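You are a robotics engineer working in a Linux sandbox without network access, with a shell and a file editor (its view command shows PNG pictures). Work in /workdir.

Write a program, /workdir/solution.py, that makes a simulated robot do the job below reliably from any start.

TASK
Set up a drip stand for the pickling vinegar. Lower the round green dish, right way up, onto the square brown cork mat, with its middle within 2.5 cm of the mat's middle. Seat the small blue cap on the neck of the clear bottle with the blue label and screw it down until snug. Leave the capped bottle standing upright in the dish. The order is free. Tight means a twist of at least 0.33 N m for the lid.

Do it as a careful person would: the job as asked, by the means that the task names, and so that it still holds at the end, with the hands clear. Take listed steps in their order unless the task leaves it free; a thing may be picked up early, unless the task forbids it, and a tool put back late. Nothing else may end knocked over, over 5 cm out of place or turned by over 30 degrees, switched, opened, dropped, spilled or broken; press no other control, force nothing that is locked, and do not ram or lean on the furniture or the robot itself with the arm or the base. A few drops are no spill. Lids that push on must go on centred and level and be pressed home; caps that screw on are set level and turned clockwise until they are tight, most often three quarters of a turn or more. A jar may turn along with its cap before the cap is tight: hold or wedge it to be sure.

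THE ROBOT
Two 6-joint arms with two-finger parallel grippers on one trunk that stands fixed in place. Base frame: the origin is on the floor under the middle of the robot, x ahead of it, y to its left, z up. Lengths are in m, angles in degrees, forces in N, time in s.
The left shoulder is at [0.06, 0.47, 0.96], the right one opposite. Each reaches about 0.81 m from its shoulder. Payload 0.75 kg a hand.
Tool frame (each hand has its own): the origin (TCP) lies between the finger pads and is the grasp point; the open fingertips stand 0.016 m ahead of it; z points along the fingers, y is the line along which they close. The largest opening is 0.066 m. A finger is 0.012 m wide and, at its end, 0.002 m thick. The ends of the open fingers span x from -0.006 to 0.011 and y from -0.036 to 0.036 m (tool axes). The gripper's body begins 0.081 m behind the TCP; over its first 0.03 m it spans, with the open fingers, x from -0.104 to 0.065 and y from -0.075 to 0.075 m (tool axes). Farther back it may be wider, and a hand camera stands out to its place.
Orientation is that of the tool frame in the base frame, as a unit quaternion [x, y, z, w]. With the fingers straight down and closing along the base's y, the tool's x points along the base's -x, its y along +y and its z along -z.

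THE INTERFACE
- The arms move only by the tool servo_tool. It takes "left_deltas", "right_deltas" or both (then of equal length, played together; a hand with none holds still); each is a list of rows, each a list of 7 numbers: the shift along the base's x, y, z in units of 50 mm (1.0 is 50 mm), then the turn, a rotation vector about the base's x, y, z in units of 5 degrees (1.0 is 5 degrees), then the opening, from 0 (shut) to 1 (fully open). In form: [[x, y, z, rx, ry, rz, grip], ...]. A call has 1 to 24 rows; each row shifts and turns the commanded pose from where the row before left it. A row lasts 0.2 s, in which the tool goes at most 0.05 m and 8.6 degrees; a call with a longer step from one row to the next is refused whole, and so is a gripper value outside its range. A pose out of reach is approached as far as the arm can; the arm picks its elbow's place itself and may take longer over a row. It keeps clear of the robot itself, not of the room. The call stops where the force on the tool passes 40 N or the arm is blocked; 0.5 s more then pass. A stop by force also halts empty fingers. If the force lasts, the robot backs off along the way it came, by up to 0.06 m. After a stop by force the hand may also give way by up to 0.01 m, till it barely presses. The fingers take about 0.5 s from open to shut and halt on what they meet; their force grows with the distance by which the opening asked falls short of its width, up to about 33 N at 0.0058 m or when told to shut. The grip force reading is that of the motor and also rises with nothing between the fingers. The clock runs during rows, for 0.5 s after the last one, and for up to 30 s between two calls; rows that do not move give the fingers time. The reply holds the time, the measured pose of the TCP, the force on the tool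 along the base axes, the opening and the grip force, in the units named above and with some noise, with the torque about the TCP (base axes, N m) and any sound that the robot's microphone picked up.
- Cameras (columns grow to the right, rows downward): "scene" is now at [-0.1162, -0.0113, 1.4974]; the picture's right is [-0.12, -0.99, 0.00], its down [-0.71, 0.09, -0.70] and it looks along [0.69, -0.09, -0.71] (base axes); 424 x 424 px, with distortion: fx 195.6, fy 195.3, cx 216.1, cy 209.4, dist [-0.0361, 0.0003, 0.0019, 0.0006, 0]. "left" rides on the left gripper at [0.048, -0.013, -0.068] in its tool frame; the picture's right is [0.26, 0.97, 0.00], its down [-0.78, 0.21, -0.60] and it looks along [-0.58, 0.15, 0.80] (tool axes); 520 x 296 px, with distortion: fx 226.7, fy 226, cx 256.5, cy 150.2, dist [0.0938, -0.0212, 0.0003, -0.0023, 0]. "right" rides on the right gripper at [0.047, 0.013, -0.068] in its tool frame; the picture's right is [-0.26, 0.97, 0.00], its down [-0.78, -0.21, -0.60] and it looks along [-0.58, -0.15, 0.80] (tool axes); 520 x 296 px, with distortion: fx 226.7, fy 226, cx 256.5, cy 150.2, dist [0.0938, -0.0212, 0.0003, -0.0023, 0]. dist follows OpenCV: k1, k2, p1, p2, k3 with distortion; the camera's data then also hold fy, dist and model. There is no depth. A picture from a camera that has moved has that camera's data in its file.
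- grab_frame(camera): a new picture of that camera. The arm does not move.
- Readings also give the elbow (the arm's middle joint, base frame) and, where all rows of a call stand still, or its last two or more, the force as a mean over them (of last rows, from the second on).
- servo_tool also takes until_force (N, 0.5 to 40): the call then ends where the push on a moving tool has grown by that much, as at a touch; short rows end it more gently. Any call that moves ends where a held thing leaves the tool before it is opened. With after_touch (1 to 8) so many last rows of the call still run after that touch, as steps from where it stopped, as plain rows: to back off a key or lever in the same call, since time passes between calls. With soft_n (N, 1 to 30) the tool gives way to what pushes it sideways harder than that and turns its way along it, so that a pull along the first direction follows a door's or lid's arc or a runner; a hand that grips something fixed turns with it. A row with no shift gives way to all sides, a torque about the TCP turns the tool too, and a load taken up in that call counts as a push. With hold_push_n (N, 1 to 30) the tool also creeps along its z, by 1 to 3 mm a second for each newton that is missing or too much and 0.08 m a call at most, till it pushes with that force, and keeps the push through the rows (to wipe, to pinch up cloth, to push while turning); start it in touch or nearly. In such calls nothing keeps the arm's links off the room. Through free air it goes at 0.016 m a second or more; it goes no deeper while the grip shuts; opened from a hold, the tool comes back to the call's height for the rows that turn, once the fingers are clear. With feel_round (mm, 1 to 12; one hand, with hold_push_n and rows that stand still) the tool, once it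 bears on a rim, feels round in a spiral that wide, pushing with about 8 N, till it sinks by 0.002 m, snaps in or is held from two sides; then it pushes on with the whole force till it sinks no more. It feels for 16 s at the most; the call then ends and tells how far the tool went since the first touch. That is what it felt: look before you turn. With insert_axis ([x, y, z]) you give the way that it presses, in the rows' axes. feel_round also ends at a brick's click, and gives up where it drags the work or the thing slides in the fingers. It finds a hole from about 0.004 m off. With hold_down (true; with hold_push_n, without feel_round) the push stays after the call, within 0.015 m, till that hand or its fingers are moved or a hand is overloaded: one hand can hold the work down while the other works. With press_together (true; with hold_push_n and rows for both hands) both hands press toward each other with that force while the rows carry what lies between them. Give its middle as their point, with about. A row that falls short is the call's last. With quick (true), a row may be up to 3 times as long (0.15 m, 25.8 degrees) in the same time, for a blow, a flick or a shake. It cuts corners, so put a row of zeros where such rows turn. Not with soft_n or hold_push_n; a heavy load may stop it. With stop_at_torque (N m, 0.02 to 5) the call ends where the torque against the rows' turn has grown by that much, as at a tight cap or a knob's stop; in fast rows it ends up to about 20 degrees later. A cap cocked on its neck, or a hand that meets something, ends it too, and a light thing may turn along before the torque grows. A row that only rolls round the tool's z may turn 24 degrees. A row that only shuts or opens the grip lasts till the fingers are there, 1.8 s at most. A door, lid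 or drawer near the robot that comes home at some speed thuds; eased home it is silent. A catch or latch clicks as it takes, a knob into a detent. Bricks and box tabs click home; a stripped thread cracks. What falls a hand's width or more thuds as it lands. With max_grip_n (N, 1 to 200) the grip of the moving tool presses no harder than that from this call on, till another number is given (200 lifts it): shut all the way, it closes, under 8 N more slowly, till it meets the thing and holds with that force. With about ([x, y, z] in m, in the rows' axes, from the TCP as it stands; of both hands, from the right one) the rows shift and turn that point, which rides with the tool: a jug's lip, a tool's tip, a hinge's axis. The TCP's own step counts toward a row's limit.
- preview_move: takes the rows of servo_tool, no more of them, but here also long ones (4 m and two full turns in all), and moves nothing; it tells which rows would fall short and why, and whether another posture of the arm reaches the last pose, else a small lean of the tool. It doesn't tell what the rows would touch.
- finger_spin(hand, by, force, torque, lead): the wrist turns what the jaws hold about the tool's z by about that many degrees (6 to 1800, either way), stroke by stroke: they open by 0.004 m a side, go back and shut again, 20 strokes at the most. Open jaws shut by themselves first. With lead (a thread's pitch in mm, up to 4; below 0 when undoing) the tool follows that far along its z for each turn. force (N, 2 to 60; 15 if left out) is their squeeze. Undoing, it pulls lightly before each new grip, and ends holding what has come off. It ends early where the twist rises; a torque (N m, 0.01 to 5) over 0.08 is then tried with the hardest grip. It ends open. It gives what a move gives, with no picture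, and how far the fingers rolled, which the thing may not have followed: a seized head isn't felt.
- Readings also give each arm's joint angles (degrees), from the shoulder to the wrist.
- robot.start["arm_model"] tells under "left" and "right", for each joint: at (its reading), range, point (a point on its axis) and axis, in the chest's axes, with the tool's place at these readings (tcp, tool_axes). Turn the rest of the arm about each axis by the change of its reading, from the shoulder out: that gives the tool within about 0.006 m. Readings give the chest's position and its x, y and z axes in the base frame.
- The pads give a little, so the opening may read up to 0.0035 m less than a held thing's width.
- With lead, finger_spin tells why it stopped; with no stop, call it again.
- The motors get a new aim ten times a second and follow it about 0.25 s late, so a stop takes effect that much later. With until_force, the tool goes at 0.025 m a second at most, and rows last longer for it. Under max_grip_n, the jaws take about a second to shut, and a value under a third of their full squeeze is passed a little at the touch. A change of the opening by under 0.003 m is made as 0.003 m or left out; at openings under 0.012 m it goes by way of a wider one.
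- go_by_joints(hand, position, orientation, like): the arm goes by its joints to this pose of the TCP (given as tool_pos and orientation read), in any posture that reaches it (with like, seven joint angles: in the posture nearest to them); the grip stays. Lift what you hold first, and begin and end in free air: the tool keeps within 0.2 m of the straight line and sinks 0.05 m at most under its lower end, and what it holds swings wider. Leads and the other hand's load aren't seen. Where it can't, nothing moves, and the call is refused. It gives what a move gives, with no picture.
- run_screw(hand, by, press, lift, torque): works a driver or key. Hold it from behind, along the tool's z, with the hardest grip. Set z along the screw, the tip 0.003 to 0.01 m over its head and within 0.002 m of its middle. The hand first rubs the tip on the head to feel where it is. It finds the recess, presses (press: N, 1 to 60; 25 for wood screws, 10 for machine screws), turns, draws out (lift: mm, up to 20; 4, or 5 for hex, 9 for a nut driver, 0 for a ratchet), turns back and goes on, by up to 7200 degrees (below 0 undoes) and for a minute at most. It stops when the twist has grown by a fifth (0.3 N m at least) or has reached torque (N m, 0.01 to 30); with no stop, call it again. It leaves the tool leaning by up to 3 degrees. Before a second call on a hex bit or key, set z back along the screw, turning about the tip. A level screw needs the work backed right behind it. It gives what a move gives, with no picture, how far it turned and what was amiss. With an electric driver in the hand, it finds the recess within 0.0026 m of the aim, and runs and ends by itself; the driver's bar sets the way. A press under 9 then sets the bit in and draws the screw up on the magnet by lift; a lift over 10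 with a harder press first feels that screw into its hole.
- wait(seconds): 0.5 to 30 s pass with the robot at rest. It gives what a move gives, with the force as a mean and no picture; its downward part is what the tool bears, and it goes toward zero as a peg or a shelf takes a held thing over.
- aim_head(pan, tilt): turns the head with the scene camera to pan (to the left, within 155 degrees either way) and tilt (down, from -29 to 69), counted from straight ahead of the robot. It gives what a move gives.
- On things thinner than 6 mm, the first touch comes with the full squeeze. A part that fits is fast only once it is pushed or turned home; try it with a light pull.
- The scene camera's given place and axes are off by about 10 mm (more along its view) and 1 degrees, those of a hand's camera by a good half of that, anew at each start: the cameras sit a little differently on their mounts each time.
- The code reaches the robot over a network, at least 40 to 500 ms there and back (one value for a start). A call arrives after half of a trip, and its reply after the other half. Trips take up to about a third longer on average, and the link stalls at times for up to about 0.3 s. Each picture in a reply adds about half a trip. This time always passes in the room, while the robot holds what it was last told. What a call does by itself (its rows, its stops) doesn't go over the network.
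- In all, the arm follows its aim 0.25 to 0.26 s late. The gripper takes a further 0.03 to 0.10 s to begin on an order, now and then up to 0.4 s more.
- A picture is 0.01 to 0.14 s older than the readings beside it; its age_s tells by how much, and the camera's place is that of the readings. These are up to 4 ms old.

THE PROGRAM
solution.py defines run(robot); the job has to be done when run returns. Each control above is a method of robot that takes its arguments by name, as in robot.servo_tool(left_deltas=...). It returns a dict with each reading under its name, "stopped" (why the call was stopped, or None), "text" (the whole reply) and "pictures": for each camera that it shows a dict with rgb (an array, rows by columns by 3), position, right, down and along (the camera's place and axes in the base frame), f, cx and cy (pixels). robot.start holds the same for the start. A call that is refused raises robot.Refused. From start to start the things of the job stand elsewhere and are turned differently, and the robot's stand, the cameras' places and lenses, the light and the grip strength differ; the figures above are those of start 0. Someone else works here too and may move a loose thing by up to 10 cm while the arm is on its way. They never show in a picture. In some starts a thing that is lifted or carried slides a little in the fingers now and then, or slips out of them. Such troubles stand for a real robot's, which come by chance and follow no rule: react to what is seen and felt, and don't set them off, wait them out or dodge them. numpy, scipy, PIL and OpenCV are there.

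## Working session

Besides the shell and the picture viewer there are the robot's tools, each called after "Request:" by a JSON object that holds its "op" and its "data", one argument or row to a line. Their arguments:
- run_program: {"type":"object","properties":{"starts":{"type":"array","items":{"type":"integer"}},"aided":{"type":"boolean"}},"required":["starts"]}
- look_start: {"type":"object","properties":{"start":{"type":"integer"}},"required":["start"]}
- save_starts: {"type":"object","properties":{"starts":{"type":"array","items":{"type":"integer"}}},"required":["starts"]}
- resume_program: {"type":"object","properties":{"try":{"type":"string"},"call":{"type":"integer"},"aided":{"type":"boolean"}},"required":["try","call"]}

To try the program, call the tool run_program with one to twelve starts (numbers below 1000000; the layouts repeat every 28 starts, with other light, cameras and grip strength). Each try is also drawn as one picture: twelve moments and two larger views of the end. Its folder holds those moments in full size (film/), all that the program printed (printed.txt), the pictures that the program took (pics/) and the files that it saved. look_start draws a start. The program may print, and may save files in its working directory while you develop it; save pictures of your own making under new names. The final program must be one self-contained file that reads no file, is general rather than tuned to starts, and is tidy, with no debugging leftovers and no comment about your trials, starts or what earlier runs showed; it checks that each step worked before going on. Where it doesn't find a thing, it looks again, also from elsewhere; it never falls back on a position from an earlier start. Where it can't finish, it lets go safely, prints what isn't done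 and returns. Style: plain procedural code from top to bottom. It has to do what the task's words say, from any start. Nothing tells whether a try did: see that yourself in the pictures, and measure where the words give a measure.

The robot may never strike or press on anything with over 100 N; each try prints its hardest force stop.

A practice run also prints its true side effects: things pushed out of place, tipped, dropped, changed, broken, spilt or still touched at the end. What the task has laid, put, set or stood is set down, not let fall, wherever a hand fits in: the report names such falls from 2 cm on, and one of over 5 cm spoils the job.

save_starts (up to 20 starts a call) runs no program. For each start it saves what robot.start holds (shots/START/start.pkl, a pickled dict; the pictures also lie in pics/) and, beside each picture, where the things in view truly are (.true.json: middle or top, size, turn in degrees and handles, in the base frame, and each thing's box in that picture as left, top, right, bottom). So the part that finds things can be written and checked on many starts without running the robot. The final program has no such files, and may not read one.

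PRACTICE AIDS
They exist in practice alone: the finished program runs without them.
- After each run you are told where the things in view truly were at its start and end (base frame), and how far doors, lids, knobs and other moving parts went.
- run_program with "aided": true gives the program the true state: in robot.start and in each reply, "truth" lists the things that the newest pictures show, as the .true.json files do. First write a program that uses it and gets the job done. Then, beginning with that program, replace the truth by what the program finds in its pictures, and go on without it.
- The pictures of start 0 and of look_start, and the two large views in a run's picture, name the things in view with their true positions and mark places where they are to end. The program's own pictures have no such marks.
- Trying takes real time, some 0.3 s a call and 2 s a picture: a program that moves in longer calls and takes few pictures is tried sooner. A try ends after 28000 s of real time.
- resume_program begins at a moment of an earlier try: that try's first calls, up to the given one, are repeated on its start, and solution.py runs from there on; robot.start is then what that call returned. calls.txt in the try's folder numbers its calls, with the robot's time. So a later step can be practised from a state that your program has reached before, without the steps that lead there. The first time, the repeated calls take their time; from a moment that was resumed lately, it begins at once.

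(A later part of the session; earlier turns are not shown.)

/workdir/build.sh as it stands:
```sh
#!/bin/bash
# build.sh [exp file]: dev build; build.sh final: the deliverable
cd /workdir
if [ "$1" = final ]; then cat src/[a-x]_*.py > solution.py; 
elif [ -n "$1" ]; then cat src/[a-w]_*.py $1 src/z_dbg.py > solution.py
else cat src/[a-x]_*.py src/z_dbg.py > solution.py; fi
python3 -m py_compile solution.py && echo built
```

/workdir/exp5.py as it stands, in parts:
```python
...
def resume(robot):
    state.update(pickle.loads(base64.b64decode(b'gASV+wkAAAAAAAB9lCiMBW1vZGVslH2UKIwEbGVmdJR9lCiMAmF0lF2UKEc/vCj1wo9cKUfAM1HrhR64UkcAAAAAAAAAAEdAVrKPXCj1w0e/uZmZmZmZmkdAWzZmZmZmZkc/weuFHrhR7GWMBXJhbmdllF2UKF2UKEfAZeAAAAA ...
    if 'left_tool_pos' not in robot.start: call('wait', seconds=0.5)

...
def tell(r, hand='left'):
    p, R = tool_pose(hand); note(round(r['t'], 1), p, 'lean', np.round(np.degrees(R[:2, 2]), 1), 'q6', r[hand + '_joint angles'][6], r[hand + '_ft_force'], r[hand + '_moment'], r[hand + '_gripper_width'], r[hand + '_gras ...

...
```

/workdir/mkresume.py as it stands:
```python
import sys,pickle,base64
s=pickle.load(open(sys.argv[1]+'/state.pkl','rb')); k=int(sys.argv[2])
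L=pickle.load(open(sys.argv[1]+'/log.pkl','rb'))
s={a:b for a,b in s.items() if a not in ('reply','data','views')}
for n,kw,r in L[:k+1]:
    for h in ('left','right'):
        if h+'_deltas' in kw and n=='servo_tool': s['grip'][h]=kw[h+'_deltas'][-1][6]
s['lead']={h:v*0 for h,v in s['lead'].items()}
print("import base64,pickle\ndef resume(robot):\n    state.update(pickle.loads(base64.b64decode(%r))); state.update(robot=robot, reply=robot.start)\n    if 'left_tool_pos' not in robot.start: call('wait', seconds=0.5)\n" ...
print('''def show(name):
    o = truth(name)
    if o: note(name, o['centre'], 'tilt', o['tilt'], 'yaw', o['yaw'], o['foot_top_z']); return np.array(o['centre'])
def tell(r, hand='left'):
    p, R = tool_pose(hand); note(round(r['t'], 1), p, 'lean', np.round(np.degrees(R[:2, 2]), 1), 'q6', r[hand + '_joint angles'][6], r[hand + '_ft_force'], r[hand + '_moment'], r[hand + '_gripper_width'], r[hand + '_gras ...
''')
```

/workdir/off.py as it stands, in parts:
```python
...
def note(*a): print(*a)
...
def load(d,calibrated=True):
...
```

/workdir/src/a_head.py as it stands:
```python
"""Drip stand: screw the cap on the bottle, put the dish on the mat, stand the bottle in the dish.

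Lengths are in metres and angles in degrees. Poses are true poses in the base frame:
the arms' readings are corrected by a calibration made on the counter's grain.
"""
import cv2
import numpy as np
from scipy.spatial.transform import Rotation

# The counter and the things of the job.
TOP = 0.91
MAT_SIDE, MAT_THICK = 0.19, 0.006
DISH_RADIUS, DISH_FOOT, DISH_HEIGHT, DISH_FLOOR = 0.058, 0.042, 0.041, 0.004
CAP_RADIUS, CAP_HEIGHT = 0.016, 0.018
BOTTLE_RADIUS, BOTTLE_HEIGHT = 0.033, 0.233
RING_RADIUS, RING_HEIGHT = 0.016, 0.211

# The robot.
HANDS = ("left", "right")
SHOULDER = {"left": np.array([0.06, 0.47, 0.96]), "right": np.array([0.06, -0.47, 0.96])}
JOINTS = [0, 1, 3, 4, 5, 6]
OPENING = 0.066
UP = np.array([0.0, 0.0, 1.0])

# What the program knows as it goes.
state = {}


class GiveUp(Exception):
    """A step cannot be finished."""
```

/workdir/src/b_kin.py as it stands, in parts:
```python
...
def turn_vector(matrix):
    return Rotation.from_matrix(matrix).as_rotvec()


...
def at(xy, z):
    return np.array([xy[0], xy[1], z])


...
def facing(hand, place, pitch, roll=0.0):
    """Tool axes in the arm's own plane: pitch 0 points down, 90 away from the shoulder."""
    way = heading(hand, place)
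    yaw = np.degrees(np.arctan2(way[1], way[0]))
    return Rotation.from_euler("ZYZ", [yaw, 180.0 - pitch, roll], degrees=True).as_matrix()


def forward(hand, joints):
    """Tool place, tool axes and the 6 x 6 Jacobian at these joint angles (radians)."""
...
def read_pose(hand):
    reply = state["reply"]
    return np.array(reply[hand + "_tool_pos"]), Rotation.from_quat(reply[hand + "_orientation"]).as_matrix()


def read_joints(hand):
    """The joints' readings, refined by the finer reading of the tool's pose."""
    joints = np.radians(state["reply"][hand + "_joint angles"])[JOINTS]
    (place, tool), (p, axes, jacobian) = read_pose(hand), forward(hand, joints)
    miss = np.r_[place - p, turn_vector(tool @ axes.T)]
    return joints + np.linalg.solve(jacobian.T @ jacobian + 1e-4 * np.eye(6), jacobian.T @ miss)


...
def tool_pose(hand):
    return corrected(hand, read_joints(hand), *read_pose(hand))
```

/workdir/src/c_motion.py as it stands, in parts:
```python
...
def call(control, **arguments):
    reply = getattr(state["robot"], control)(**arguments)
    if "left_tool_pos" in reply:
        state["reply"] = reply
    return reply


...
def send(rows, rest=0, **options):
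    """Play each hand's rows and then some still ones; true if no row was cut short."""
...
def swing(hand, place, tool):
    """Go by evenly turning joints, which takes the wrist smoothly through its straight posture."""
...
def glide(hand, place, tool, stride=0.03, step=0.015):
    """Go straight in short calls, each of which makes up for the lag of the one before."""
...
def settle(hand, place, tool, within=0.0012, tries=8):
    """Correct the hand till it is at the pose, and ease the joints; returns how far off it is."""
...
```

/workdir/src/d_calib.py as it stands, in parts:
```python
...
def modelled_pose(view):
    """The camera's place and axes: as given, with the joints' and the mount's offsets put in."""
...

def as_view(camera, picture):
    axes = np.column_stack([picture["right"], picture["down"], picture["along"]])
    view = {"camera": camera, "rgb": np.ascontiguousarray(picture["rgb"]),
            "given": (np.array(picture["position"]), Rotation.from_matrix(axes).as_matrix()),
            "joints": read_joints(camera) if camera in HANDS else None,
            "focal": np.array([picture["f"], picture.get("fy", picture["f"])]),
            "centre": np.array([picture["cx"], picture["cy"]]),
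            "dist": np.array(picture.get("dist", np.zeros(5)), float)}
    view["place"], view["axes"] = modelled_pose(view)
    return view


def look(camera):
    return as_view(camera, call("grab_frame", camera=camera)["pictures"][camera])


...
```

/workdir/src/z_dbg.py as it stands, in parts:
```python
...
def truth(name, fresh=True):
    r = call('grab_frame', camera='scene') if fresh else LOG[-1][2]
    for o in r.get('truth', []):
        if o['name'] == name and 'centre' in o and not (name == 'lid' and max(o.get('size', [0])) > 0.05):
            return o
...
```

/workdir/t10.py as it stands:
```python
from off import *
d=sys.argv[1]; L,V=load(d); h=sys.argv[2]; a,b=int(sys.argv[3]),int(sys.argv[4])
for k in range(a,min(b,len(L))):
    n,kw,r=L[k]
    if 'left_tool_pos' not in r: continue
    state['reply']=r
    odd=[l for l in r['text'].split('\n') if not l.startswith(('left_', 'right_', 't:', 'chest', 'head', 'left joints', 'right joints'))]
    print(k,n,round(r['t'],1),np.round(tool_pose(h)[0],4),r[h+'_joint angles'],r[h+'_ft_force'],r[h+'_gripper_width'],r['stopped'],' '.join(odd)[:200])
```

View /workdir/pics/a.png

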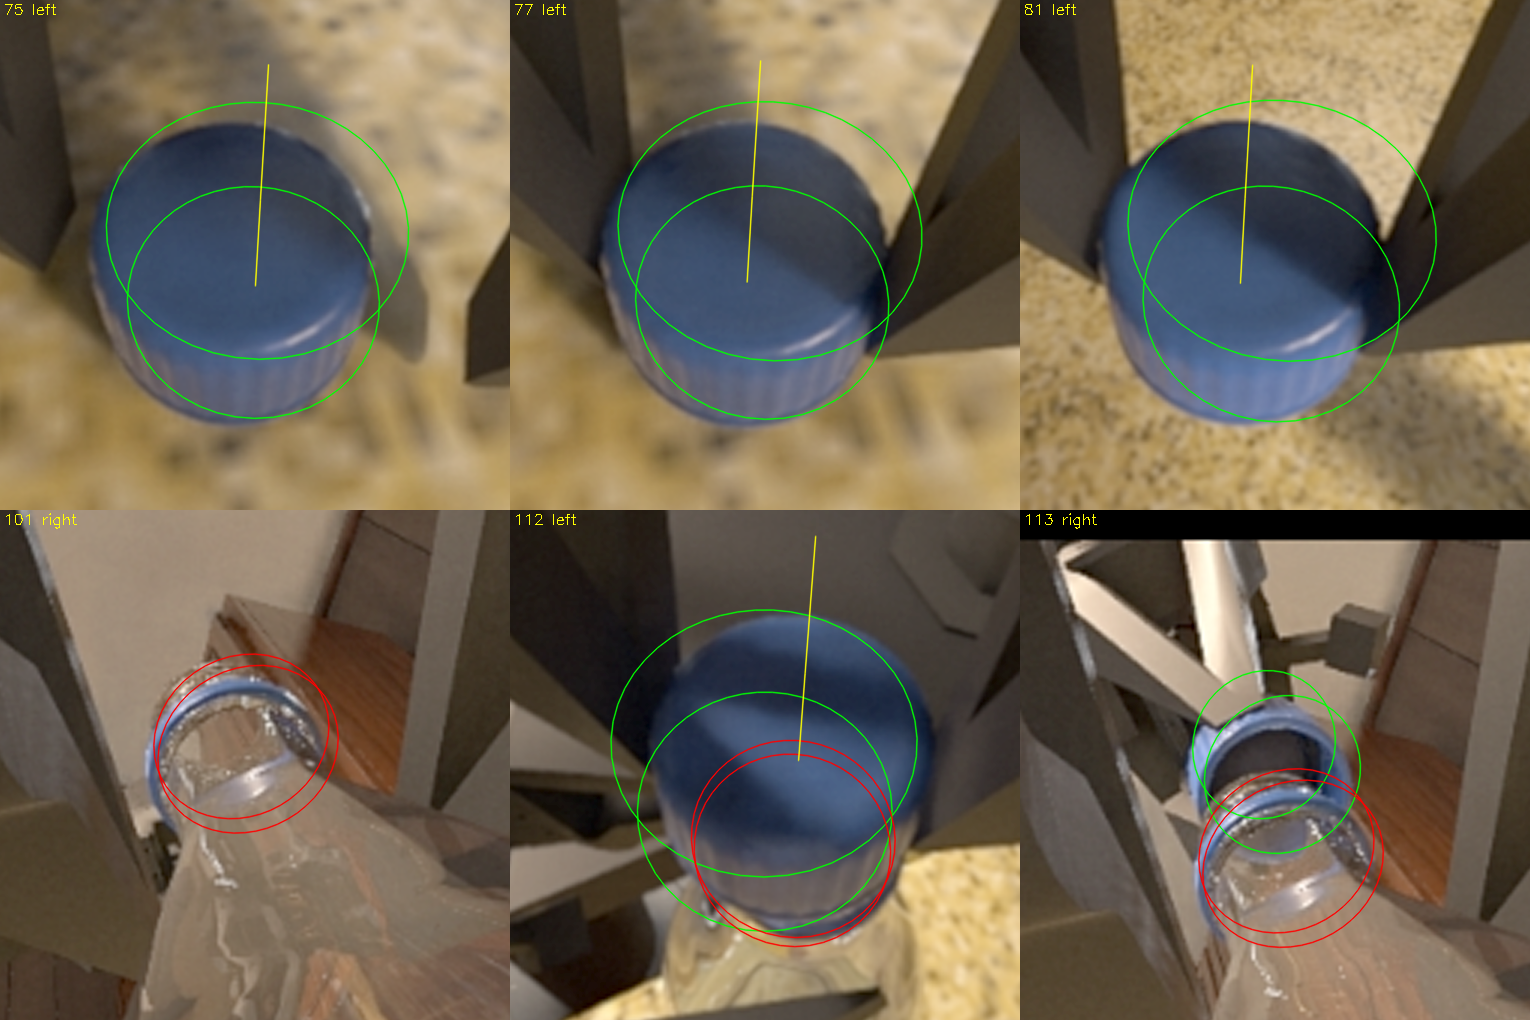

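```bash
cd /workdir && python3 t10.py runs/012_start12 left 102 117 | cut -c1-150; tail -22 runs/012_start12/notes.txt | grep "settle\|eased" | tr -s ' '; cat > t14.py <<'E'
from off import *
L,V=load(sys.argv[1])
for v in V:
    if v['camera']=='left':
        state['reply']=v['reply']; p,R=read_pose('left'); print(v['call'],np.round((v['given'][0]-p)@R*1000,1),np.round(np.degrees(turn_vector(R.T@v['given'][1])),2),v['reply']['left_joint angles'])
E
python3 t14.py runs/012_start12
```

```text
102 servo_tool 139.3 [0.3707 0.3171 1.1994] [25.5, 5.3, 0.0, 55.3, 3.0, 119.6, -95.7] [-15.8, 6.8, -18.0] 0.03 None 
103 servo_tool 143.5 [0.37   0.3167 1.2033] [25.9, 6.8, 0.0, 52.5, 2.3, 122.3, -166.5] [-14.7, 7.6, -18.1] 0.03 None 
104 servo_tool 145.2 [0.3367 0.2308 1.1954] [40.5, 9.7, 0.0, 50.2, 2.2, 120.6, -166.0] [-12.7, 12.1, -14.6] 0.03 None 
105 servo_tool 146.8 [0.3031 0.1439 1.1891] [53.1, 19.5, 0.0, 36.6, 1.9, 123.1, -166.3] [-14.1, 18.0, -21.7] 0.03 None 
106 servo_tool 147.6 [0.3038 0.1428 1.1813] [53.1, 18.7, 0.0, 39.6, 1.9, 121.3, -166.7] [16.4, -21.3, 20.0] 0.03 None 
107 servo_tool 148.4 [0.3024 0.1453 1.1846] [53.1, 17.6, 0.0, 40.7, 1.8, 120.5, -166.7] [15.3, -21.9, 20.2] 0.03 None 
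108 servo_tool 149.2 [0.3024 0.1452 1.1837] [53.1, 17.5, 0.0, 41.1, 1.8, 120.3, -166.7] [10.6, -14.5, 14.3] 0.03 None 
110 servo_tool 150.2 [0.303  0.1445 1.1723] [53.1, 16.2, 0.0, 45.5, 1.8, 117.5, -166.6] [14.7, -21.0, 18.1] 0.03 None 
111 servo_tool 151.0 [0.3033 0.1449 1.1717] [53.0, 16.0, 0.0, 46.0, 1.8, 117.2, -166.6] [5.3, -8.0, 4.6] 0.03 None 
116 wait 152.8 [0.3033 0.145  1.1719] [53.0, 16.0, 0.0, 46.0, 1.8, 117.2, -166.6] [5.6, -7.5, 5.5] 0.03 None 
[87] settle right 2 [ 1.1 -0.8 7.4] [ 0.8 -0.4 -0.1] dq [-0.14 -0.42 -0.33 -0.05 -0.18 -0.04] [0.4, -3.1, -9.3]
[88] settle right 3 [-0.4 -0.6 -1.1] [ 0. -0.2 0.2] dq [-0.1 0.07 0.23 -0.44 -0.42 0.18] [-1.1, -1.8, -8.3]
[89] eased [-0.4 -0.2 -3.8] [0.7, -0.4, -0.7]
[93] settle right 0 [0.3 0.4 2. ] [-0. 0. 0.1] dq [-0.05 -0.14 -0.24 -0.16 0.44 0.18] [-7.8, -16.6, 1.0]
[94] settle right 1 [-0.9 -2.9 -1. ] [ 0.2 -0.2 -0. ] dq [-0.03 -0.31 0.96 -0.03 -0.9 -0.07] [-3.1, -5.4, -6.8]
[95] settle right 2 [-0.6 -0.4 2.5] [ 0.2 -0.1 -0. ] dq [ 0.06 -0.25 0.04 0.14 0.04 -0.16] [7.1, 18.5, -3.7]
[96] settle right 3 [-1. -0.1 1.2] [ 0.1 -0.1 0.2] dq [ 0.03 -0.1 0.06 -0.23 -0.14 0.14] [6.4, 13.5, -6.4]
[97] settle right 4 [ 0.8 -0.3 0.1] [-0. 0.2 -0.3] dq [ 0.01 -0.05 0.01 0.44 0.14 -0.21] [5.6, 15.2, -4.9]
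[98] eased [ 1. 0.1 -1.9] [3.6, 10.9, -2.1]
[105] settle left 0 [-0.1 1.1 -5.1] [ 0. -0. -0.3] dq [-0.06 -1.41 3.42 -0.06 -1.99 -0.34] [-14.1, 18.0, -21.7]
[106] settle left 1 [-0.8 2.2 2.7] [-0.4 -0.4 0.3] dq [-0.05 -0.77 0.61 -0.09 -0.35 0.17] [16.4, -21.3, 20.0]
[107] settle left 2 [ 0.6 -0.3 -0.6] [0.2 0.3 0.2] dq [-0.09 0.49 -0.64 0.09 0.51 0.14] [15.3, -21.9, 20.2]
[108] eased [ 0.6 -0.2 0.3] [10.6, -14.5, 14.3]
[109] settle left 0 [ 0.6 -0.2 -11.7] [0.2 0.2 0.2] dq [-0.07 -1.58 5.01 0.02 -3.17 0.13] [10.6, -14.5, 14.3]
[110] settle left 1 [ 0. 0.5 -0.3] [-0.2 -0. 0. ] dq [-0.08 -0.3 0.52 0.09 -0.37 -0.03] [14.7, -21.0, 18.1]
[111] eased [-0.3 0.1 0.3] [5.3, -8.0, 4.6]
0 [ 46.8 -13.5 -68.2] [-31.23 -24.13  72.45] [0.1, -19.3, 0.0, 90.8, -0.1, 108.9, 0.1]
2 [ 46.5 -12.5 -68.5] [-31.18 -23.91  72.49] [-0.3, -0.9, 0.0, 84.5, 0.7, 97.6, -70.1]
6 [ 47.8 -13.8 -68.6] [-31.1  -24.01  72.42] [0.4, 0.2, 0.0, 81.8, -0.8, 100.4, 69.6]
9 [ 46.5 -13.3 -67.9] [-31.2  -24.    72.43] [-0.8, -30.0, 0.0, 119.6, 2.0, 46.3, -1.2]
12 [ 46.5 -11.8 -68. ] [-31.21 -24.02  72.46] [15.4, -21.9, 0.0, 80.9, 1.3, 106.5, -50.7]
15 [ 46.6 -12.1 -67.5] [-31.2  -23.98  72.57] [33.4, 7.7, 0.0, 52.4, -0.1, 90.7, -30.5]
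18 [ 46.6 -13.3 -67.8] [-31.15 -24.12  72.48] [35.5, 16.2, 0.0, 35.1, -2.0, 109.8, 40.4]
21 [ 46.6 -12.8 -68.1] [-31.24 -24.05  72.53] [31.8, -1.8, 0.0, 61.5, 1.4, 117.6, 0.3]
24 [ 46.8 -13.1 -68.3] [-31.2  -24.08  72.47] [-1.9, -16.8, 0.0, 79.5, -0.2, 117.5, -2.2]
34 [ 47.5 -12.4 -66.7] [-31.12 -24.    72.57] [44.4, -20.5, 0.0, 148.1, 1.9, -48.2, -1.6]
68 [ 46.7 -12.8 -68.4] [-31.24 -24.02  72.42] [25.6, -0.3, 0.0, 107.8, 1.9, 71.8, -1.8]
75 [ 46.5 -12.8 -68.4] [-31.28 -24.09  72.52] [25.7, 2.4, 0.0, 112.4, 1.9, 64.3, -1.6]
77 [ 46.5 -12.8 -68.4] [-31.28 -24.08  72.53] [25.7, 2.4, 0.0, 112.5, 1.8, 64.3, -1.6]
81 [ 46.2 -12.9 -68.9] [-31.21 -24.05  72.55] [26.0, 2.7, 0.0, 60.3, 1.7, 115.5, -1.4]
109 [ 48.4 -12.8 -68.2] [-31.02 -23.95  72.44] [53.1, 17.5, 0.0, 41.1, 1.8, 120.3, -166.7]
112 [ 48.7 -12.5 -68.5] [-31.04 -24.04  72.47] [53.0, 16.0, 0.0, 46.0, 1.8, 117.2, -166.6]
```

```bash
cd /workdir && cat > t15.py <<'E'
from off import *
for d in sys.argv[1:]:
    L,V=load(d)
    for h in HANDS:
        A=[];B=[];C=[];D=[];Q=[]
        for n,kw,r in L:
            if 'left_tool_pos' not in r: continue
            state['reply']=r; q=np.radians(r[h+'_joint angles'])[JOINTS]; p,R,_=forward(h,q); P,S=read_pose(h)
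            A.append(np.c_[R,np.eye(3)]); B.append(P-p); Q.append(turn_vector(S@R.T))
        for v in V:
            if v['camera']==h:
                state['reply']=v['reply']; q=np.radians(v['reply'][h+'_joint angles'])[JOINTS]; p,R,_=forward(h,q); P,S=read_pose(h)
                C.append(np.c_[S,np.eye(3)]); D.append(v['given'][0]-P)
        x,res,*_=np.linalg.lstsq(np.vstack(A),np.hstack(B),rcond=None); y,res2,*_=np.linalg.lstsq(np.vstack(C),np.hstack(D),rcond=None)
        z,res3,*_=np.linalg.lstsq(np.vstack(A),np.hstack(Q),rcond=None)
        print(d[5:],h[0],'read-FK tool',np.round(x[:3]*1000,1),'base',np.round(x[3:]*1000,1),'rms',np.round(np.sqrt(res/len(B)/3)*1000,2),'rot',np.round(np.degrees(z),2),'| cam-read tool',np.round(y[:3]*1000,1),'base',np.round(y[3:]*1000,1),np.round(np.sqrt(res2/len(D)/3)*1000,2))
E
python3 t15.py runs/012_start12 runs/006_start12 runs/004_start{0,1,2,3,5,6}; python3 - <<'E'
import pickle,numpy as np
for k in (0,12):
    s=pickle.load(open(f'/workdir/shots/{k}/start.pkl','rb')); m=s['arm_model']['left']; print(s['chest position'],s['chest axes'],s['left_tool_pos'],m['tcp'],m['at'],np.array(m['point']).tolist(),np.array(m['axis']).tolist())
E
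```

```text
012_start12 l read-FK tool [-0.1  0.1 -0.1] base [ 0.  -0.  -0.1] rms [0.22] rot [-0.01 -0.01  0.   -0.   -0.01 -0.  ] | cam-read tool [ 47.5 -12.6 -67.9] base [ 0.8 -0.7  0.4] [0.17]
012_start12 r read-FK tool [-0.1 -0.2  0. ] base [-0.1  0.  -0.1] rms [0.22] rot [ 0.01  0.01 -0.03  0.01  0.02  0.01] | cam-read tool [ 47.5  12.7 -68. ] base [-0.1 -0.4  0.3] [0.13]
006_start12 l read-FK tool [ 0.1 -0.2  0. ] base [ 0.1 -0.  -0. ] rms [0.23] rot [-0.03 -0.05  0.14 -0.03  0.06  0.12] | cam-read tool [ 47.5 -12.6 -67.9] base [ 0.7 -0.6  0.4] [0.18]
006_start12 r read-FK tool [-0.1  0.   0.1] base [-0.1 -0.1 -0. ] rms [0.33] rot [-0.01  0.01  0.01 -0.01 -0.03  0.01] | cam-read tool [ 47.5  12.6 -67.8] base [-0.1 -0.5  0.5] [0.15]
004_start0 l read-FK tool [-0.  -0.   0.1] base [-0.   0.1  0.2] rms [0.24] rot [ 0.01  0.01  0.03 -0.   -0.02  0.03] | cam-read tool [ 47.6 -12.7 -67.8] base [ 0.5 -1.2  0.7] [0.25]
004_start0 r read-FK tool [-0.2 -0.   0.1] base [-0.2  0.   0.1] rms [0.23] rot [ 0.04 -0.01 -0.03  0.04  0.05  0.  ] | cam-read tool [ 47.4  12.7 -67.8] base [-0.6 -0.5  0.7] [0.29]
004_start1 l read-FK tool [0.1 0.1 0.1] base [-0.  0. -0.] rms [0.24] rot [ 0.07 -0.01  0.02  0.04  0.03  0.08] | cam-read tool [ 47.6 -12.7 -67.8] base [-0.1 -1.   0.5] [0.18]
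004_start1 r read-FK tool [-0.   0.1 -0. ] base [ 0.  -0.2 -0. ] rms [0.27] rot [-0.02 -0.03 -0.01 -0.01  0.03 -0.05] | cam-read tool [ 47.6  12.6 -67.6] base [-0.5 -0.2  0.7] [0.22]
004_start2 l read-FK tool [0.  0.1 0.1] base [ 0.  -0.2  0.1] rms [0.22] rot [-0.03  0.03 -0.04 -0.02 -0.03 -0.04] | cam-read tool [ 47.5 -12.5 -67.8] base [-1.3  0.4  0.6] [0.16]
004_start2 r read-FK tool [-0.2 -0.2 -0. ] base [-0.2  0.  -0. ] rms [0.26] rot [ 0.02  0.04 -0.    0.05 -0.02  0.  ] | cam-read tool [ 47.5  12.7 -67.7] base [0.  0.5 0.7] [0.22]
004_start3 l read-FK tool [0.1 0.1 0. ] base [ 0.1 -0.1  0.2] rms [0.24] rot [-0.    0.07  0.03 -0.01 -0.08  0.03] | cam-read tool [ 47.6 -12.7 -67.7] base [ 1.1 -0.3  0.6] [0.18]
004_start3 r read-FK tool [-0.1  0.  -0.1] base [ 0.  -0.  -0.1] rms [0.23] rot [-0.    0.01 -0.02  0.03 -0.   -0.01] | cam-read tool [ 47.6  12.5 -67.8] base [ 0.1 -0.5  0.7] [0.25]
004_start5 l read-FK tool [0.1 0.2 0. ] base [ 0.1 -0.2  0.1] rms [0.26] rot [-0.05  0.04 -0.   -0.04 -0.05 -0.02] | cam-read tool [ 47.6 -12.7 -67.8] base [-1.2  0.8  0.7] [0.21]
004_start5 r read-FK tool [-0.1 -0.3 -0.2] base [-0.1  0.3 -0.2] rms [0.23] rot [ 0.04 -0.05 -0.03  0.01  0.03  0.  ] | cam-read tool [ 47.5  12.6 -67.7] base [0.1 0.6 0.8] [0.3]
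004_start6 l read-FK tool [ 0.1 -0.3  0. ] base [0.2 0.3 0.1] rms [0.23] rot [ 0.02  0.06 -0.02  0.03 -0.09 -0.  ] | cam-read tool [ 47.6 -12.6 -67.8] base [ 0.5 -1.1  0.6] [0.2]
004_start6 r read-FK tool [0.3 0.3 0.2] base [ 0.2 -0.2  0.2] rms [0.25] rot [ 0.04 -0.01 -0.03  0.01  0.02  0.01] | cam-read tool [ 47.5  12.6 -67.6] base [-0.4 -0.5  0.8] [0.33]
[-0.0001, -0.0, 0.96] [[1.0, 0.0, 0.0], [0.0, 1.0, 0.0], [0.0, 0.0, 1.0]] [0.3007, 0.4699, 1.1578] [0.3004, 0.47, 0.1978] [0.08, -19.25, 0.0, 90.86, -0.11, 108.87, -0.16] [[0.06, 0.47, -0.0481], [0.06, 0.47, 0.0], [0.06, 0.47, 0.0], [0.0173, 0.4701, 0.3029], [0.2071, 0.4698, 0.3659], [0.302, 0.4697, 0.3975], [0.3011, 0.4698, 0.2928]] [[0.0, 0.0, -1.0], [0.0014, 1.0, 0.0], [0.0, 0.0, 0.0], [0.0014, 1.0, 0.0], [-0.9489, 0.0013, -0.3154], [0.0008, 1.0, 0.0018], [0.0085, -0.0018, 1.0]]
[-0.0001, 0.0, 0.96] [[1.0, 0.0, 0.0], [0.0, 1.0, 0.0], [0.0, 0.0, 1.0]] [0.3004, 0.47, 1.1584] [0.3003, 0.4699, 0.1984] [0.11, -19.32, 0.0, 90.79, -0.1, 108.85, 0.14] [[0.06, 0.47, -0.0481], [0.06, 0.47, 0.0], [0.06, 0.47, 0.0], [0.0169, 0.4701, 0.3028], [0.2066, 0.4697, 0.3664], [0.3014, 0.4695, 0.3982], [0.3008, 0.4697, 0.2934]] [[0.0, 0.0, -1.0], [0.0019, 1.0, 0.0], [0.0, 0.0, 0.0], [0.0019, 1.0, 0.0], [-0.9482, 0.0018, -0.3178], [0.0014, 1.0, 0.0017], [0.0056, -0.0017, 1.0]]
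```

```bash
cd /workdir && python3 - <<'E'
s=open('src/d_calib.py').read()
old=s[s.index("def as_view"):s.index("def look(")]
new='''def as_view(camera, picture):
    axes = Rotation.from_matrix(np.column_stack([picture["right"], picture["down"], picture["along"]])).as_matrix()
    place, joints = np.array(picture["position"]), None
    if camera in HANDS:
        tool_place, tool = read_pose(camera)
        place, joints = tool_place + tool @ CAMERA_ON_HAND[camera], read_joints(camera)
    view = {"camera": camera, "rgb": np.ascontiguousarray(picture["rgb"]), "given": (place, axes), "joints": joints,
            "focal": np.array([picture["f"], picture.get("fy", picture["f"])]),
            "centre": np.array([picture["cx"], picture["cy"]]),
            "dist": np.array(picture.get("dist", np.zeros(5)), float)}
    view["place"], view["axes"] = modelled_pose(view)
    return view


'''
open('src/d_calib.py','w').write(s.replace(old,new))
s=open('src/a_head.py').read()
s=s.replace('JOINTS = [','CAMERA_ON_HAND = {"left": np.array([0.0475, -0.0126, -0.068]), "right": np.array([0.0475, 0.0126, -0.068])}\nJOINTS = [').replace('0.016, 0.211','0.016, 0.2155')
open('src/a_head.py','w').write(s)
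E
python3 mkresume.py runs/012_start12 111 > exp5.py; cat >> exp5.py <<'E'
def twist(): return float(np.array(state['reply']['left_moment']) @ read_pose('left')[1][:, 2])
def roll(by, step, **options):
    count = int(abs(by) / step) + 1
    row = np.r_[0, 0, 0, read_pose('left')[1][:, 2] * by / count / 5.0]
    return send({'left': [row] * count}, **options)
def both():
    r = call('grab_frame', camera='scene'); c = truth('lid', False); b = truth('condiment bottle', False)
    note('   lid', c['centre'], c['tilt'], c['yaw'], 'bottle', b['centre'], b['tilt'], b['yaw'], 'right', tool_pose('right')[0], state['reply']['right_gripper_width'])
def run(robot):
    resume(robot); p, R = tool_pose('left')
    p = p + [-0.003, 0.006, 0]; settle('left', p - UP * 0.004, R); both()
    glide('left', p - UP * 0.022, R, 0.006, 0.003); tell(state['reply']); both()
    z = tool_pose('left')[0][2]
    if z > p[2] - 0.016:
        tell(call('servo_tool', left_deltas=[[0] * 7] * 6, hold_push_n=8, feel_round=4)); both()
    for k in range(60):
        t = twist()
        if t > 0.45 or state['reply']['left_joint angles'][6] < -160: break
        roll(20 if t < 0.13 else 3, 5); tell(state['reply']); both()
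    tell(call('wait', seconds=2)); both(); look('left'); look('right')
E
./build.sh exp5.py
```

```text
built
```

Request:
{"op": "resume_program", "data": {
  "try": "runs/012_start12",
  "call": 111,
  "aided": true
}}

```text
start 12: the program ran to its end; ended at 162 s after 14 calls; force stops 1, the hardest at 40 N; side effects: vinegar bottle is still touched; vinegar bottle/cap is still touched; picture: runs/013_start12/film.png
truly, at the start (base frame, m): nut dish middle [0.385, -0.245, 0.93], turned 155.0 degrees; cork trivet middle [0.426, -0.049, 0.913], turned 90.0 degrees; condiment bottle middle [0.382, 0.153, 1.026], turned 132.0 degrees; nut dish top [0.385, -0.245, 0.914], turned 155.0 degrees; apple ring middle [0.31, -0.53, 0.913], turned -90.0 degrees; apple ring middle [0.385, -0.53, 0.913], turned -90.0 degrees; lid middle [0.37, 0.32, 0.919], turned -90.0 degrees; apple ring middle [0.46, -0.53, 0.913], turned -90.0 degrees; popping corn cup middle [0.34, 0.7, 0.94], turned -90.0 degrees; lid middle [0.63, -0.485, 0.999], turned -90.0 degrees; screw-top jelly jar middle [0.63, -0.485, 0.956], turned -90.0 degrees; popper switch middle [0.463, 0.78, 0.954], turned to 0.0 degrees (shut 0.0, open 60.0); pint canning jar middle [0.6, -0.255, 0.971], turned -90.0 degrees; dehydrator top tray middle [0.597, -0.76, 1.077], slid to 0.0 (shut 0.0, open 0.19); popper hood middle [0.548, 0.819, 1.169], turned to -0.0 degrees (shut 0.0, open 100.0); jar cabinet right drawer middle [0.462, 0.474, 0.755], slid to 0.0 (shut 0.0, open 0.368)
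truly, at the end (base frame, m): nut dish middle [0.385, -0.245, 0.93], turned 155.0 degrees; cork trivet middle [0.426, -0.049, 0.913], turned 90.0 degrees; condiment bottle middle [0.303, 0.145, 1.027], turned 124.0 degrees; nut dish top [0.385, -0.245, 0.914], turned 155.0 degrees; lid middle [0.302, 0.148, 1.152], turned 92.0 degrees; tongs middle [0.586, -0.039, 0.925], turned -80.0 degrees; window cabinet left drawer middle [0.463, -0.056, 0.756], slid to 0.0 (shut 0.0, open 0.368)
truly, parts that move: popper switch turns from 0 (shut) to 60 (open) degrees: 0 at the start, 0 to 0 on the way, 0 at the end; dehydrator top tray slides from 0 (shut) to 190 (open) mm: 0 at the start, 0 to 0 on the way, 0 at the end; popper hood turns from 0 (shut) to 100 (open) degrees: -0 at the start, -0 to -0 on the way, -0 at the end; jar cabinet right drawer slides from 0 (shut) to 368 (open) mm: 0 at the start, 0 to 0 on the way, 0 at the end; window cabinet right drawer slides from 0 (shut) to 368 (open) mm: 0 at the start, 0 to 0 on the way, 0 at the end; dehydrator middle tray slides from 0 (shut) to 190 (open) mm: 0 at the start, 0 to 0 on the way, 0 at the end; blind slat turns from 0 (shut) to 72 (open) degrees: 0 at the start, 0 to 0 on the way, 0 at the end; blind slat turns from 0 (shut) to 72 (open) degrees: 0 at the start, 0 to 0 on the way, 0 at the end
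```

```bash
cd /workdir && cat $(ls -d runs/* | tail -1)/notes.txt | cut -c1-400 | tr -s ' '
```

```text
[0] settle left 0 [-3. 6. -4.] [0. 0. 0.] dq [-0.17 -2.39 4.44 0. -2.06 -0.17] [3.6, -8.7, 5.5]
[1] settle left 1 [-0.1 0.4 -1.5] [0. 0.1 0.1] dq [-0.07 -0.21 0.63 0.1 -0.33 0.02] [12.9, -19.8, 16.6]
[2] settle left 2 [ 0.5 -0.4 -0. ] [-0. 0. 0.1] dq [-0.04 0.16 -0.24 0.03 0.07 0.04] [14.4, -20.0, 17.6]
[3] eased [ 0.3 -0.5 2.1] [10.7, -14.7, 14.7]
[4] lid [0.303, 0.146, 1.153] 1 93.0 bottle [0.303, 0.145, 1.027] 0 124.0 right [0.3011 0.1444 1.0931] 0.0352
[7] 156.7 [0.2987 0.1542 1.1632] lean [ 1.5 -1.9] q6 -166.9 [8.5, -9.6, 32.7] [0.1, 0.18, 0.05] 0.03 30.0 []
[8] lid [0.301, 0.148, 1.152] 2 92.0 bottle [0.303, 0.145, 1.027] 0 124.0 right [0.3011 0.1443 1.0931] 0.035
[9] 159.1 [0.299 0.1544 1.1632] lean [ 1.8 -2.3] q6 -166.9 [-1.9, 1.6, 0.2] [-0.16, -0.18, 0.08] 0.03 30.0 STOP ['the left tool went since the first touch: [0.0003, 0.0001, -0.0001]', 'stops so far: 1, the hardest at 40 N', 'stopped in row 6 (left hand): the force on the tool passed its limit at 40 N (the readings are from after the stop); the commanded pose is now the measured one']
[10] lid [0.302, 0.148, 1.152] 3 92.0 bottle [0.303, 0.145, 1.027] 0 124.0 right [0.3013 0.1442 1.0933] 0.0348
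[11] 161.9 [0.2989 0.1545 1.1635] lean [ 1.7 -2.3] q6 -166.9 [-1.8, 0.2, -0.6] [-0.01, -0.13, 0.06] 0.03 29.5 ['stops so far: 1, the hardest at 40 N']
[12] lid [0.302, 0.148, 1.152] 3 92.0 bottle [0.303, 0.145, 1.027] 0 124.0 right [0.3011 0.1444 1.0933] 0.0348
```

```bash
cd /workdir && python3 - <<'E'
s=open('exp5.py').read()
s=s[:s.index('def run(robot):')]
s+='''def run(robot):
    resume(robot); p, R = tool_pose('left')
    R = facing('left', p, 0, -165); swing('left', p + UP * 0.005, R); settle('left', p, R)
    c = np.array(truth('lid')['centre']); b = np.array(truth('condiment bottle')['centre']); p = tool_pose('left')[0] + (b - c) * [1, 1, 0]
    settle('left', p - UP * 0.003, R); both()
    tell(call('servo_tool', left_deltas=[[0] * 7] * 6, hold_push_n=8, feel_round=4)); both()
    p = at(p, tool_pose('left')[0][2]); settle('left', p, R, tries=2); both()
    for k in range(60):
        t = twist()
        if t > 0.45 or state['reply']['left_joint angles'][6] < -160: break
        roll(20 if t < 0.13 else 3, 5); tell(state['reply']); both()
    tell(call('wait', seconds=2)); both(); look('left'); look('right')
'''
open('exp5.py','w').write(s)
E
./build.sh exp5.py
```

```text
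built
```

Request:
{"op": "resume_program", "data": {
  "try": "runs/012_start12",
  "call": 111,
  "aided": true
}}

```text
start 12: the program ran to its end; ended at 227 s after 62 calls; force stops 1, the hardest at 40 N; side effects: vinegar bottle is still touched; vinegar bottle/cap is still touched; picture: runs/014_start12/film.png
truly, at the start (base frame, m): nut dish middle [0.385, -0.245, 0.93], turned 155.0 degrees; cork trivet middle [0.426, -0.049, 0.913], turned 90.0 degrees; condiment bottle middle [0.382, 0.153, 1.026], turned 132.0 degrees; nut dish top [0.385, -0.245, 0.914], turned 155.0 degrees; apple ring middle [0.31, -0.53, 0.913], turned -90.0 degrees; apple ring middle [0.385, -0.53, 0.913], turned -90.0 degrees; lid middle [0.37, 0.32, 0.919], turned -90.0 degrees; apple ring middle [0.46, -0.53, 0.913], turned -90.0 degrees; popping corn cup middle [0.34, 0.7, 0.94], turned -90.0 degrees; lid middle [0.63, -0.485, 0.999], turned -90.0 degrees; screw-top jelly jar middle [0.63, -0.485, 0.956], turned -90.0 degrees; popper switch middle [0.463, 0.78, 0.954], turned to 0.0 degrees (shut 0.0, open 60.0); pint canning jar middle [0.6, -0.255, 0.971], turned -90.0 degrees; dehydrator top tray middle [0.597, -0.76, 1.077], slid to 0.0 (shut 0.0, open 0.19); popper hood middle [0.548, 0.819, 1.169], turned to -0.0 degrees (shut 0.0, open 100.0); jar cabinet right drawer middle [0.462, 0.474, 0.755], slid to 0.0 (shut 0.0, open 0.368)
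truly, at the end (base frame, m): nut dish middle [0.385, -0.245, 0.93], turned 155.0 degrees; cork trivet middle [0.426, -0.049, 0.913], turned 90.0 degrees; condiment bottle middle [0.299, 0.145, 1.028], turned 114.0 degrees; nut dish top [0.385, -0.245, 0.914], turned 155.0 degrees; lid middle [0.306, 0.148, 1.139], turned 88.0 degrees; tongs middle [0.586, -0.039, 0.925], turned -80.0 degrees; window cabinet left drawer middle [0.463, -0.056, 0.756], slid to 0.0 (shut 0.0, open 0.368)
truly, parts that move: popper switch turns from 0 (shut) to 60 (open) degrees: 0 at the start, 0 to 0 on the way, 0 at the end; dehydrator top tray slides from 0 (shut) to 190 (open) mm: 0 at the start, 0 to 0 on the way, 0 at the end; popper hood turns from 0 (shut) to 100 (open) degrees: -0 at the start, -0 to -0 on the way, -0 at the end; jar cabinet right drawer slides from 0 (shut) to 368 (open) mm: 0 at the start, 0 to 0 on the way, 0 at the end; window cabinet left drawer slides from 0 (shut) to 368 (open) mm: 0 at the start, 0 to 0 on the way, 0 at the end
```

```bash
cd /workdir && cat $(ls -d runs/* | tail -1)/notes.txt | cut -c1-330 | tr -s ' '
```

```text
[4] settle left 0 [-2.1 1.6 -5.7] [-0.1 -0.7 0.1] dq [ 0.35 -2.22 4.68 -0.6 -2.93 0.17] [0.4, -0.4, -5.6]
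[5] settle left 1 [ 0.6 -1.3 -3.1] [ 0.3 -0.3 0. ] dq [ 0.24 0.06 0.57 -0.46 -0.5 0.05] [15.6, -20.0, 17.8]
[6] settle left 2 [ 0.5 -1.7 -0.4] [ 0.3 0.3 -0. ] dq [ 0.06 0.87 -1.25 0.09 0.83 0.07] [-1.2, 2.3, -0.1]
[7] settle left 3 [ 1.4 -0.7 -1. ] [-0.1 0.2 -0. ] dq [-0.19 0.31 -0.26 0.21 0.01 -0.14] [-11.6, 17.7, -18.7]
[8] settle left 4 [-0.5 1.3 -0.7] [-0. 0. -0.1] dq [-0.07 -0.51 0.94 0.03 -0.44 -0.11] [-13.8, 16.5, -19.3]
[9] settle left 5 [-0.7 0.9 2.3] [-0.3 -0.4 -0.1] dq [ 0.05 -0.43 0.16 -0.12 -0.18 -0.11] [14.7, -22.0, 17.9]
[10] settle left 6 [-0.3 0.7 1.8] [-0.1 -0.3 -0. ] dq [ 0.06 -0.24 -0.02 -0.2 -0.04 -0.07] [5.4, -6.2, 0.0]
[11] settle left 7 [ 0.3 -0. -0.6] [0.3 0.2 0.2] dq [-0.05 0.31 -0.35 0.04 0.39 0.18] [11.0, -12.8, 8.7]
[12] eased [-0.1 -0.1 -0.3] [11.5, -16.4, 14.9]
[14] settle left 0 [-2. 7. -3.] [0.3 0.2 0.2] dq [-0.39 -1.97 3.6 0.04 -1.28 -0.16] [11.5, -16.4, 14.9]
[15] settle left 1 [ 2.5 -0.5 -1.2] [0.2 0.2 0. ] dq [-0.26 0.57 -0.58 0.03 0.25 -0.24] [12.8, -19.0, 16.5]
[16] settle left 2 [ 1.1 -2.1 -1.1] [0.2 0.2 0. ] dq [ 0.05 0.68 -0.76 0.02 0.31 0.08] [-10.9, 11.6, -12.9]
[17] settle left 3 [-0.7 0.3 0.3] [0.2 0.2 0. ] dq [ 0.05 0.07 -0.16 0.02 0.32 0.07] [-10.4, 14.3, -14.0]
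[18] eased [ 0.1 -0.2 -0.9] [-4.9, 5.1, -7.5]
[19] lid [0.303, 0.146, 1.158] 0 62.0 bottle [0.303, 0.145, 1.027] 0 124.0 right [0.3012 0.1441 1.0933] 0.035
[20] 191.2 [0.3002 0.152 1.1515] lean [ 2.4 -2.8] q6 163.0 [-1.0, -0.2, 0.2] [-0.05, -0.01, 0.04] 0.03 30.3 STOP ['the left tool went since the first touch: [-0.0022, 0.0014, -0.0011]', 'stops so far: 1, the hardest at 40 N', 'stopped in row 6 (left hand): the force on the tool passed its limit at 40 N (the readings are from af
[21] lid [0.302, 0.145, 1.141] 0 61.0 bottle [0.303, 0.145, 1.027] 0 123.0 right [0.3 0.1447 1.0945] 0.034
[21] settle left 0 [1.4 0.1 0. ] [2.8 2.4 0.2] dq [-0.31 3.25 -4.63 0.29 5.06 -0.06] [-1.0, -0.2, 0.2]
[22] settle left 1 [ 0.4 0.6 -0. ] [0.2 0.3 0.1] dq [-0.16 0.23 -0.33 0.13 0.44 -0.03] [-12.5, 12.1, -14.0]
[23] eased [ 0.3 0.6 -0.2] [-11.8, 16.4, -14.8]
[24] lid [0.302, 0.145, 1.141] 0 61.0 bottle [0.302, 0.145, 1.027] 0 123.0 right [0.3002 0.1447 1.0946] 0.034
[25] 194.7 [0.3015 0.1518 1.1526] lean [-0.2 -0.1] q6 143.4 [-1.9, 1.7, -1.1] [0.1, -0.04, 0.05] 0.03 29.5 ['stops so far: 1, the hardest at 40 N']
[26] lid [0.302, 0.145, 1.141] 1 41.0 bottle [0.302, 0.145, 1.027] 0 123.0 right [0.2998 0.1449 1.0946] 0.034
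[27] 196.5 [0.3021 0.1519 1.152 ] lean [-0.4 -0. ] q6 123.5 [0.7, -0.1, -4.6] [0.17, 0.02, 0.04] 0.03 29.9 ['stops so far: 1, the hardest at 40 N']
[28] lid [0.301, 0.145, 1.141] 0 21.0 bottle [0.301, 0.146, 1.027] 0 123.0 right [0.2992 0.145 1.0951] 0.034
[29] 198.3 [0.3021 0.1522 1.1517] lean [-0.8 -0.3] q6 103.2 [-8.9, 12.0, -15.0] [-0.45, -0.79, 0.18] 0.03 29.8 ['stops so far: 1, the hardest at 40 N']
[30] lid [0.3, 0.146, 1.141] 1 1.0 bottle [0.3, 0.146, 1.027] 0 123.0 right [0.2978 0.1458 1.095 ] 0.0338
[31] 200.1 [0.302 0.152 1.1515] lean [-1. -0.5] q6 83.4 [8.9, -10.9, 12.1] [0.44, -0.09, 0.09] 0.03 30.0 ['stops so far: 1, the hardest at 40 N']
[32] lid [0.299, 0.147, 1.14] 0 -19.0 bottle [0.299, 0.146, 1.027] 0 123.0 right [0.2969 0.1462 1.0951] 0.0338
[33] 201.9 [0.3014 0.1516 1.1512] lean [-1.3 -0.5] q6 63.4 [-9.0, 9.7, -13.0] [-0.04, -0.51, 0.11] 0.03 30.3 ['stops so far: 1, the hardest at 40 N']
[34] lid [0.299, 0.147, 1.14] 1 -39.0 bottle [0.298, 0.146, 1.027] 0 123.0 right [0.2963 0.1464 1.0952] 0.0336
[35] 203.7 [0.3012 0.1513 1.1511] lean [-1.7 -0.6] q6 43.4 [-12.7, 14.1, -20.8] [-0.3, -0.62, 0.15] 0.03 29.8 ['stops so far: 1, the hardest at 40 N']
[36] lid [0.298, 0.148, 1.14] 1 -59.0 bottle [0.298, 0.146, 1.027] 1 123.0 right [0.2959 0.1466 1.0953] 0.0336
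[37] 205.4 [0.3011 0.1509 1.1511] lean [-1.9 -0.5] q6 23.2 [-1.3, -1.3, -1.4] [0.28, -0.32, 0.12] 0.03 29.9 ['stops so far: 1, the hardest at 40 N']
[38] lid [0.298, 0.148, 1.14] 1 -79.0 bottle [0.297, 0.146, 1.027] 1 123.0 right [0.2957 0.1469 1.0955] 0.0336
[39] 207.2 [0.301 0.1504 1.1513] lean [-2.1 -0.5] q6 3.5 [-10.2, 11.8, -18.8] [-0.33, -0.68, 0.17] 0.03 30.3 ['stops so far: 1, the hardest at 40 N']
[40] lid [0.299, 0.149, 1.14] 2 -99.0 bottle [0.297, 0.146, 1.027] 2 123.0 right [0.2957 0.1469 1.0957] 0.0336
[41] 209.0 [0.3014 0.1501 1.1513] lean [-2.7 -0.5] q6 -16.7 [-13.9, 14.1, -21.9] [-0.37, -0.66, 0.12] 0.03 30.2 ['stops so far: 1, the hardest at 40 N']
[42] lid [0.3, 0.149, 1.14] 3 -119.0 bottle [0.297, 0.145, 1.027] 3 123.0 right [0.2962 0.1465 1.0962] 0.0336
[43] 210.8 [0.3014 0.15 1.1508] lean [-2.9 -0.8] q6 -36.6 [-4.5, 2.7, -6.1] [-0.01, -0.58, 0.14] 0.03 30.0 ['stops so far: 1, the hardest at 40 N']
[44] lid [0.301, 0.149, 1.14] 3 -139.0 bottle [0.297, 0.145, 1.028] 3 123.0 right [0.2969 0.1462 1.0964] 0.0334
[45] 212.6 [0.3014 0.1499 1.1508] lean [-3.2 -0.9] q6 -56.5 [-3.8, 1.3, -5.8] [-0.01, -0.61, 0.17] 0.03 30.7 ['stops so far: 1, the hardest at 40 N']
[46] lid [0.302, 0.148, 1.14] 3 -159.0 bottle [0.297, 0.145, 1.028] 3 123.0 right [0.2974 0.146 1.0966] 0.0332
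[47] 214.3 [0.3013 0.1501 1.1507] lean [-3.5 -1.1] q6 -76.8 [-3.1, 0.6, -5.2] [-0.33, -0.64, 0.12] 0.03 30.0 ['stops so far: 1, the hardest at 40 N']
[48] lid [0.303, 0.148, 1.139] 4 -179.0 bottle [0.297, 0.144, 1.028] 3 123.0 right [0.2978 0.1458 1.097 ] 0.0332
[49] 216.6 [0.3012 0.1504 1.1508] lean [-4. -1.1] q6 -97.3 [-10.0, 9.6, -15.9] [-0.45, -0.41, 0.12] 0.03 29.5 ['stops so far: 1, the hardest at 40 N']
[50] lid [0.303, 0.148, 1.139] 4 160.0 bottle [0.297, 0.144, 1.028] 4 122.0 right [0.2976 0.1457 1.0975] 0.0328
[51] 218.5 [0.3016 0.1508 1.1507] lean [-4.1 -1.1] q6 -117.0 [3.3, -5.7, 7.2] [0.23, -0.22, 0.11] 0.03 29.6 ['stops so far: 1, the hardest at 40 N']
[52] lid [0.304, 0.147, 1.139] 4 140.0 bottle [0.297, 0.144, 1.028] 4 122.0 right [0.2982 0.1453 1.0975] 0.0328
[53] 220.3 [0.3019 0.1517 1.1504] lean [-4.5 -1.2] q6 -136.5 [-4.6, 3.1, -5.9] [0.12, -0.27, 0.24] 0.03 30.0 ['stops so far: 1, the hardest at 40 N']
[54] lid [0.304, 0.147, 1.139] 4 121.0 bottle [0.297, 0.144, 1.028] 4 122.0 right [0.2985 0.1454 1.0974] 0.0328
[55] 222.1 [0.3027 0.1531 1.1504] lean [-5. -1.1] q6 -154.9 [-14.3, 16.4, -21.4] [-0.17, -0.49, 0.62] 0.03 30.2 ['stops so far: 1, the hardest at 40 N']
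[56] lid [0.305, 0.148, 1.139] 4 103.0 bottle [0.297, 0.145, 1.028] 4 117.0 right [0.2985 0.1452 1.0982] 0.032
[57] 223.8 [0.3041 0.1542 1.1504] lean [-5.1 -1.1] q6 -172.7 [-0.4, 1.0, -0.9] [0.28, 0.06, 0.58] 0.03 29.8 ['stops so far: 1, the hardest at 40 N']
[58] lid [0.306, 0.148, 1.139] 4 88.0 bottle [0.299, 0.145, 1.028] 4 114.0 right [0.2998 0.1446 1.0986] 0.032
[59] 226.6 [0.3041 0.1541 1.1504] lean [-5. -1.1] q6 -173.3 [-6.9, 10.4, -11.2] [-0.14, -0.23, 0.5] 0.03 29.8 ['stops so far: 1, the hardest at 40 N']
[60] lid [0.306, 0.148, 1.139] 4 88.0 bottle [0.299, 0.145, 1.028] 4 114.0 right [0.2999 0.1445 1.0987] 0.0318
```

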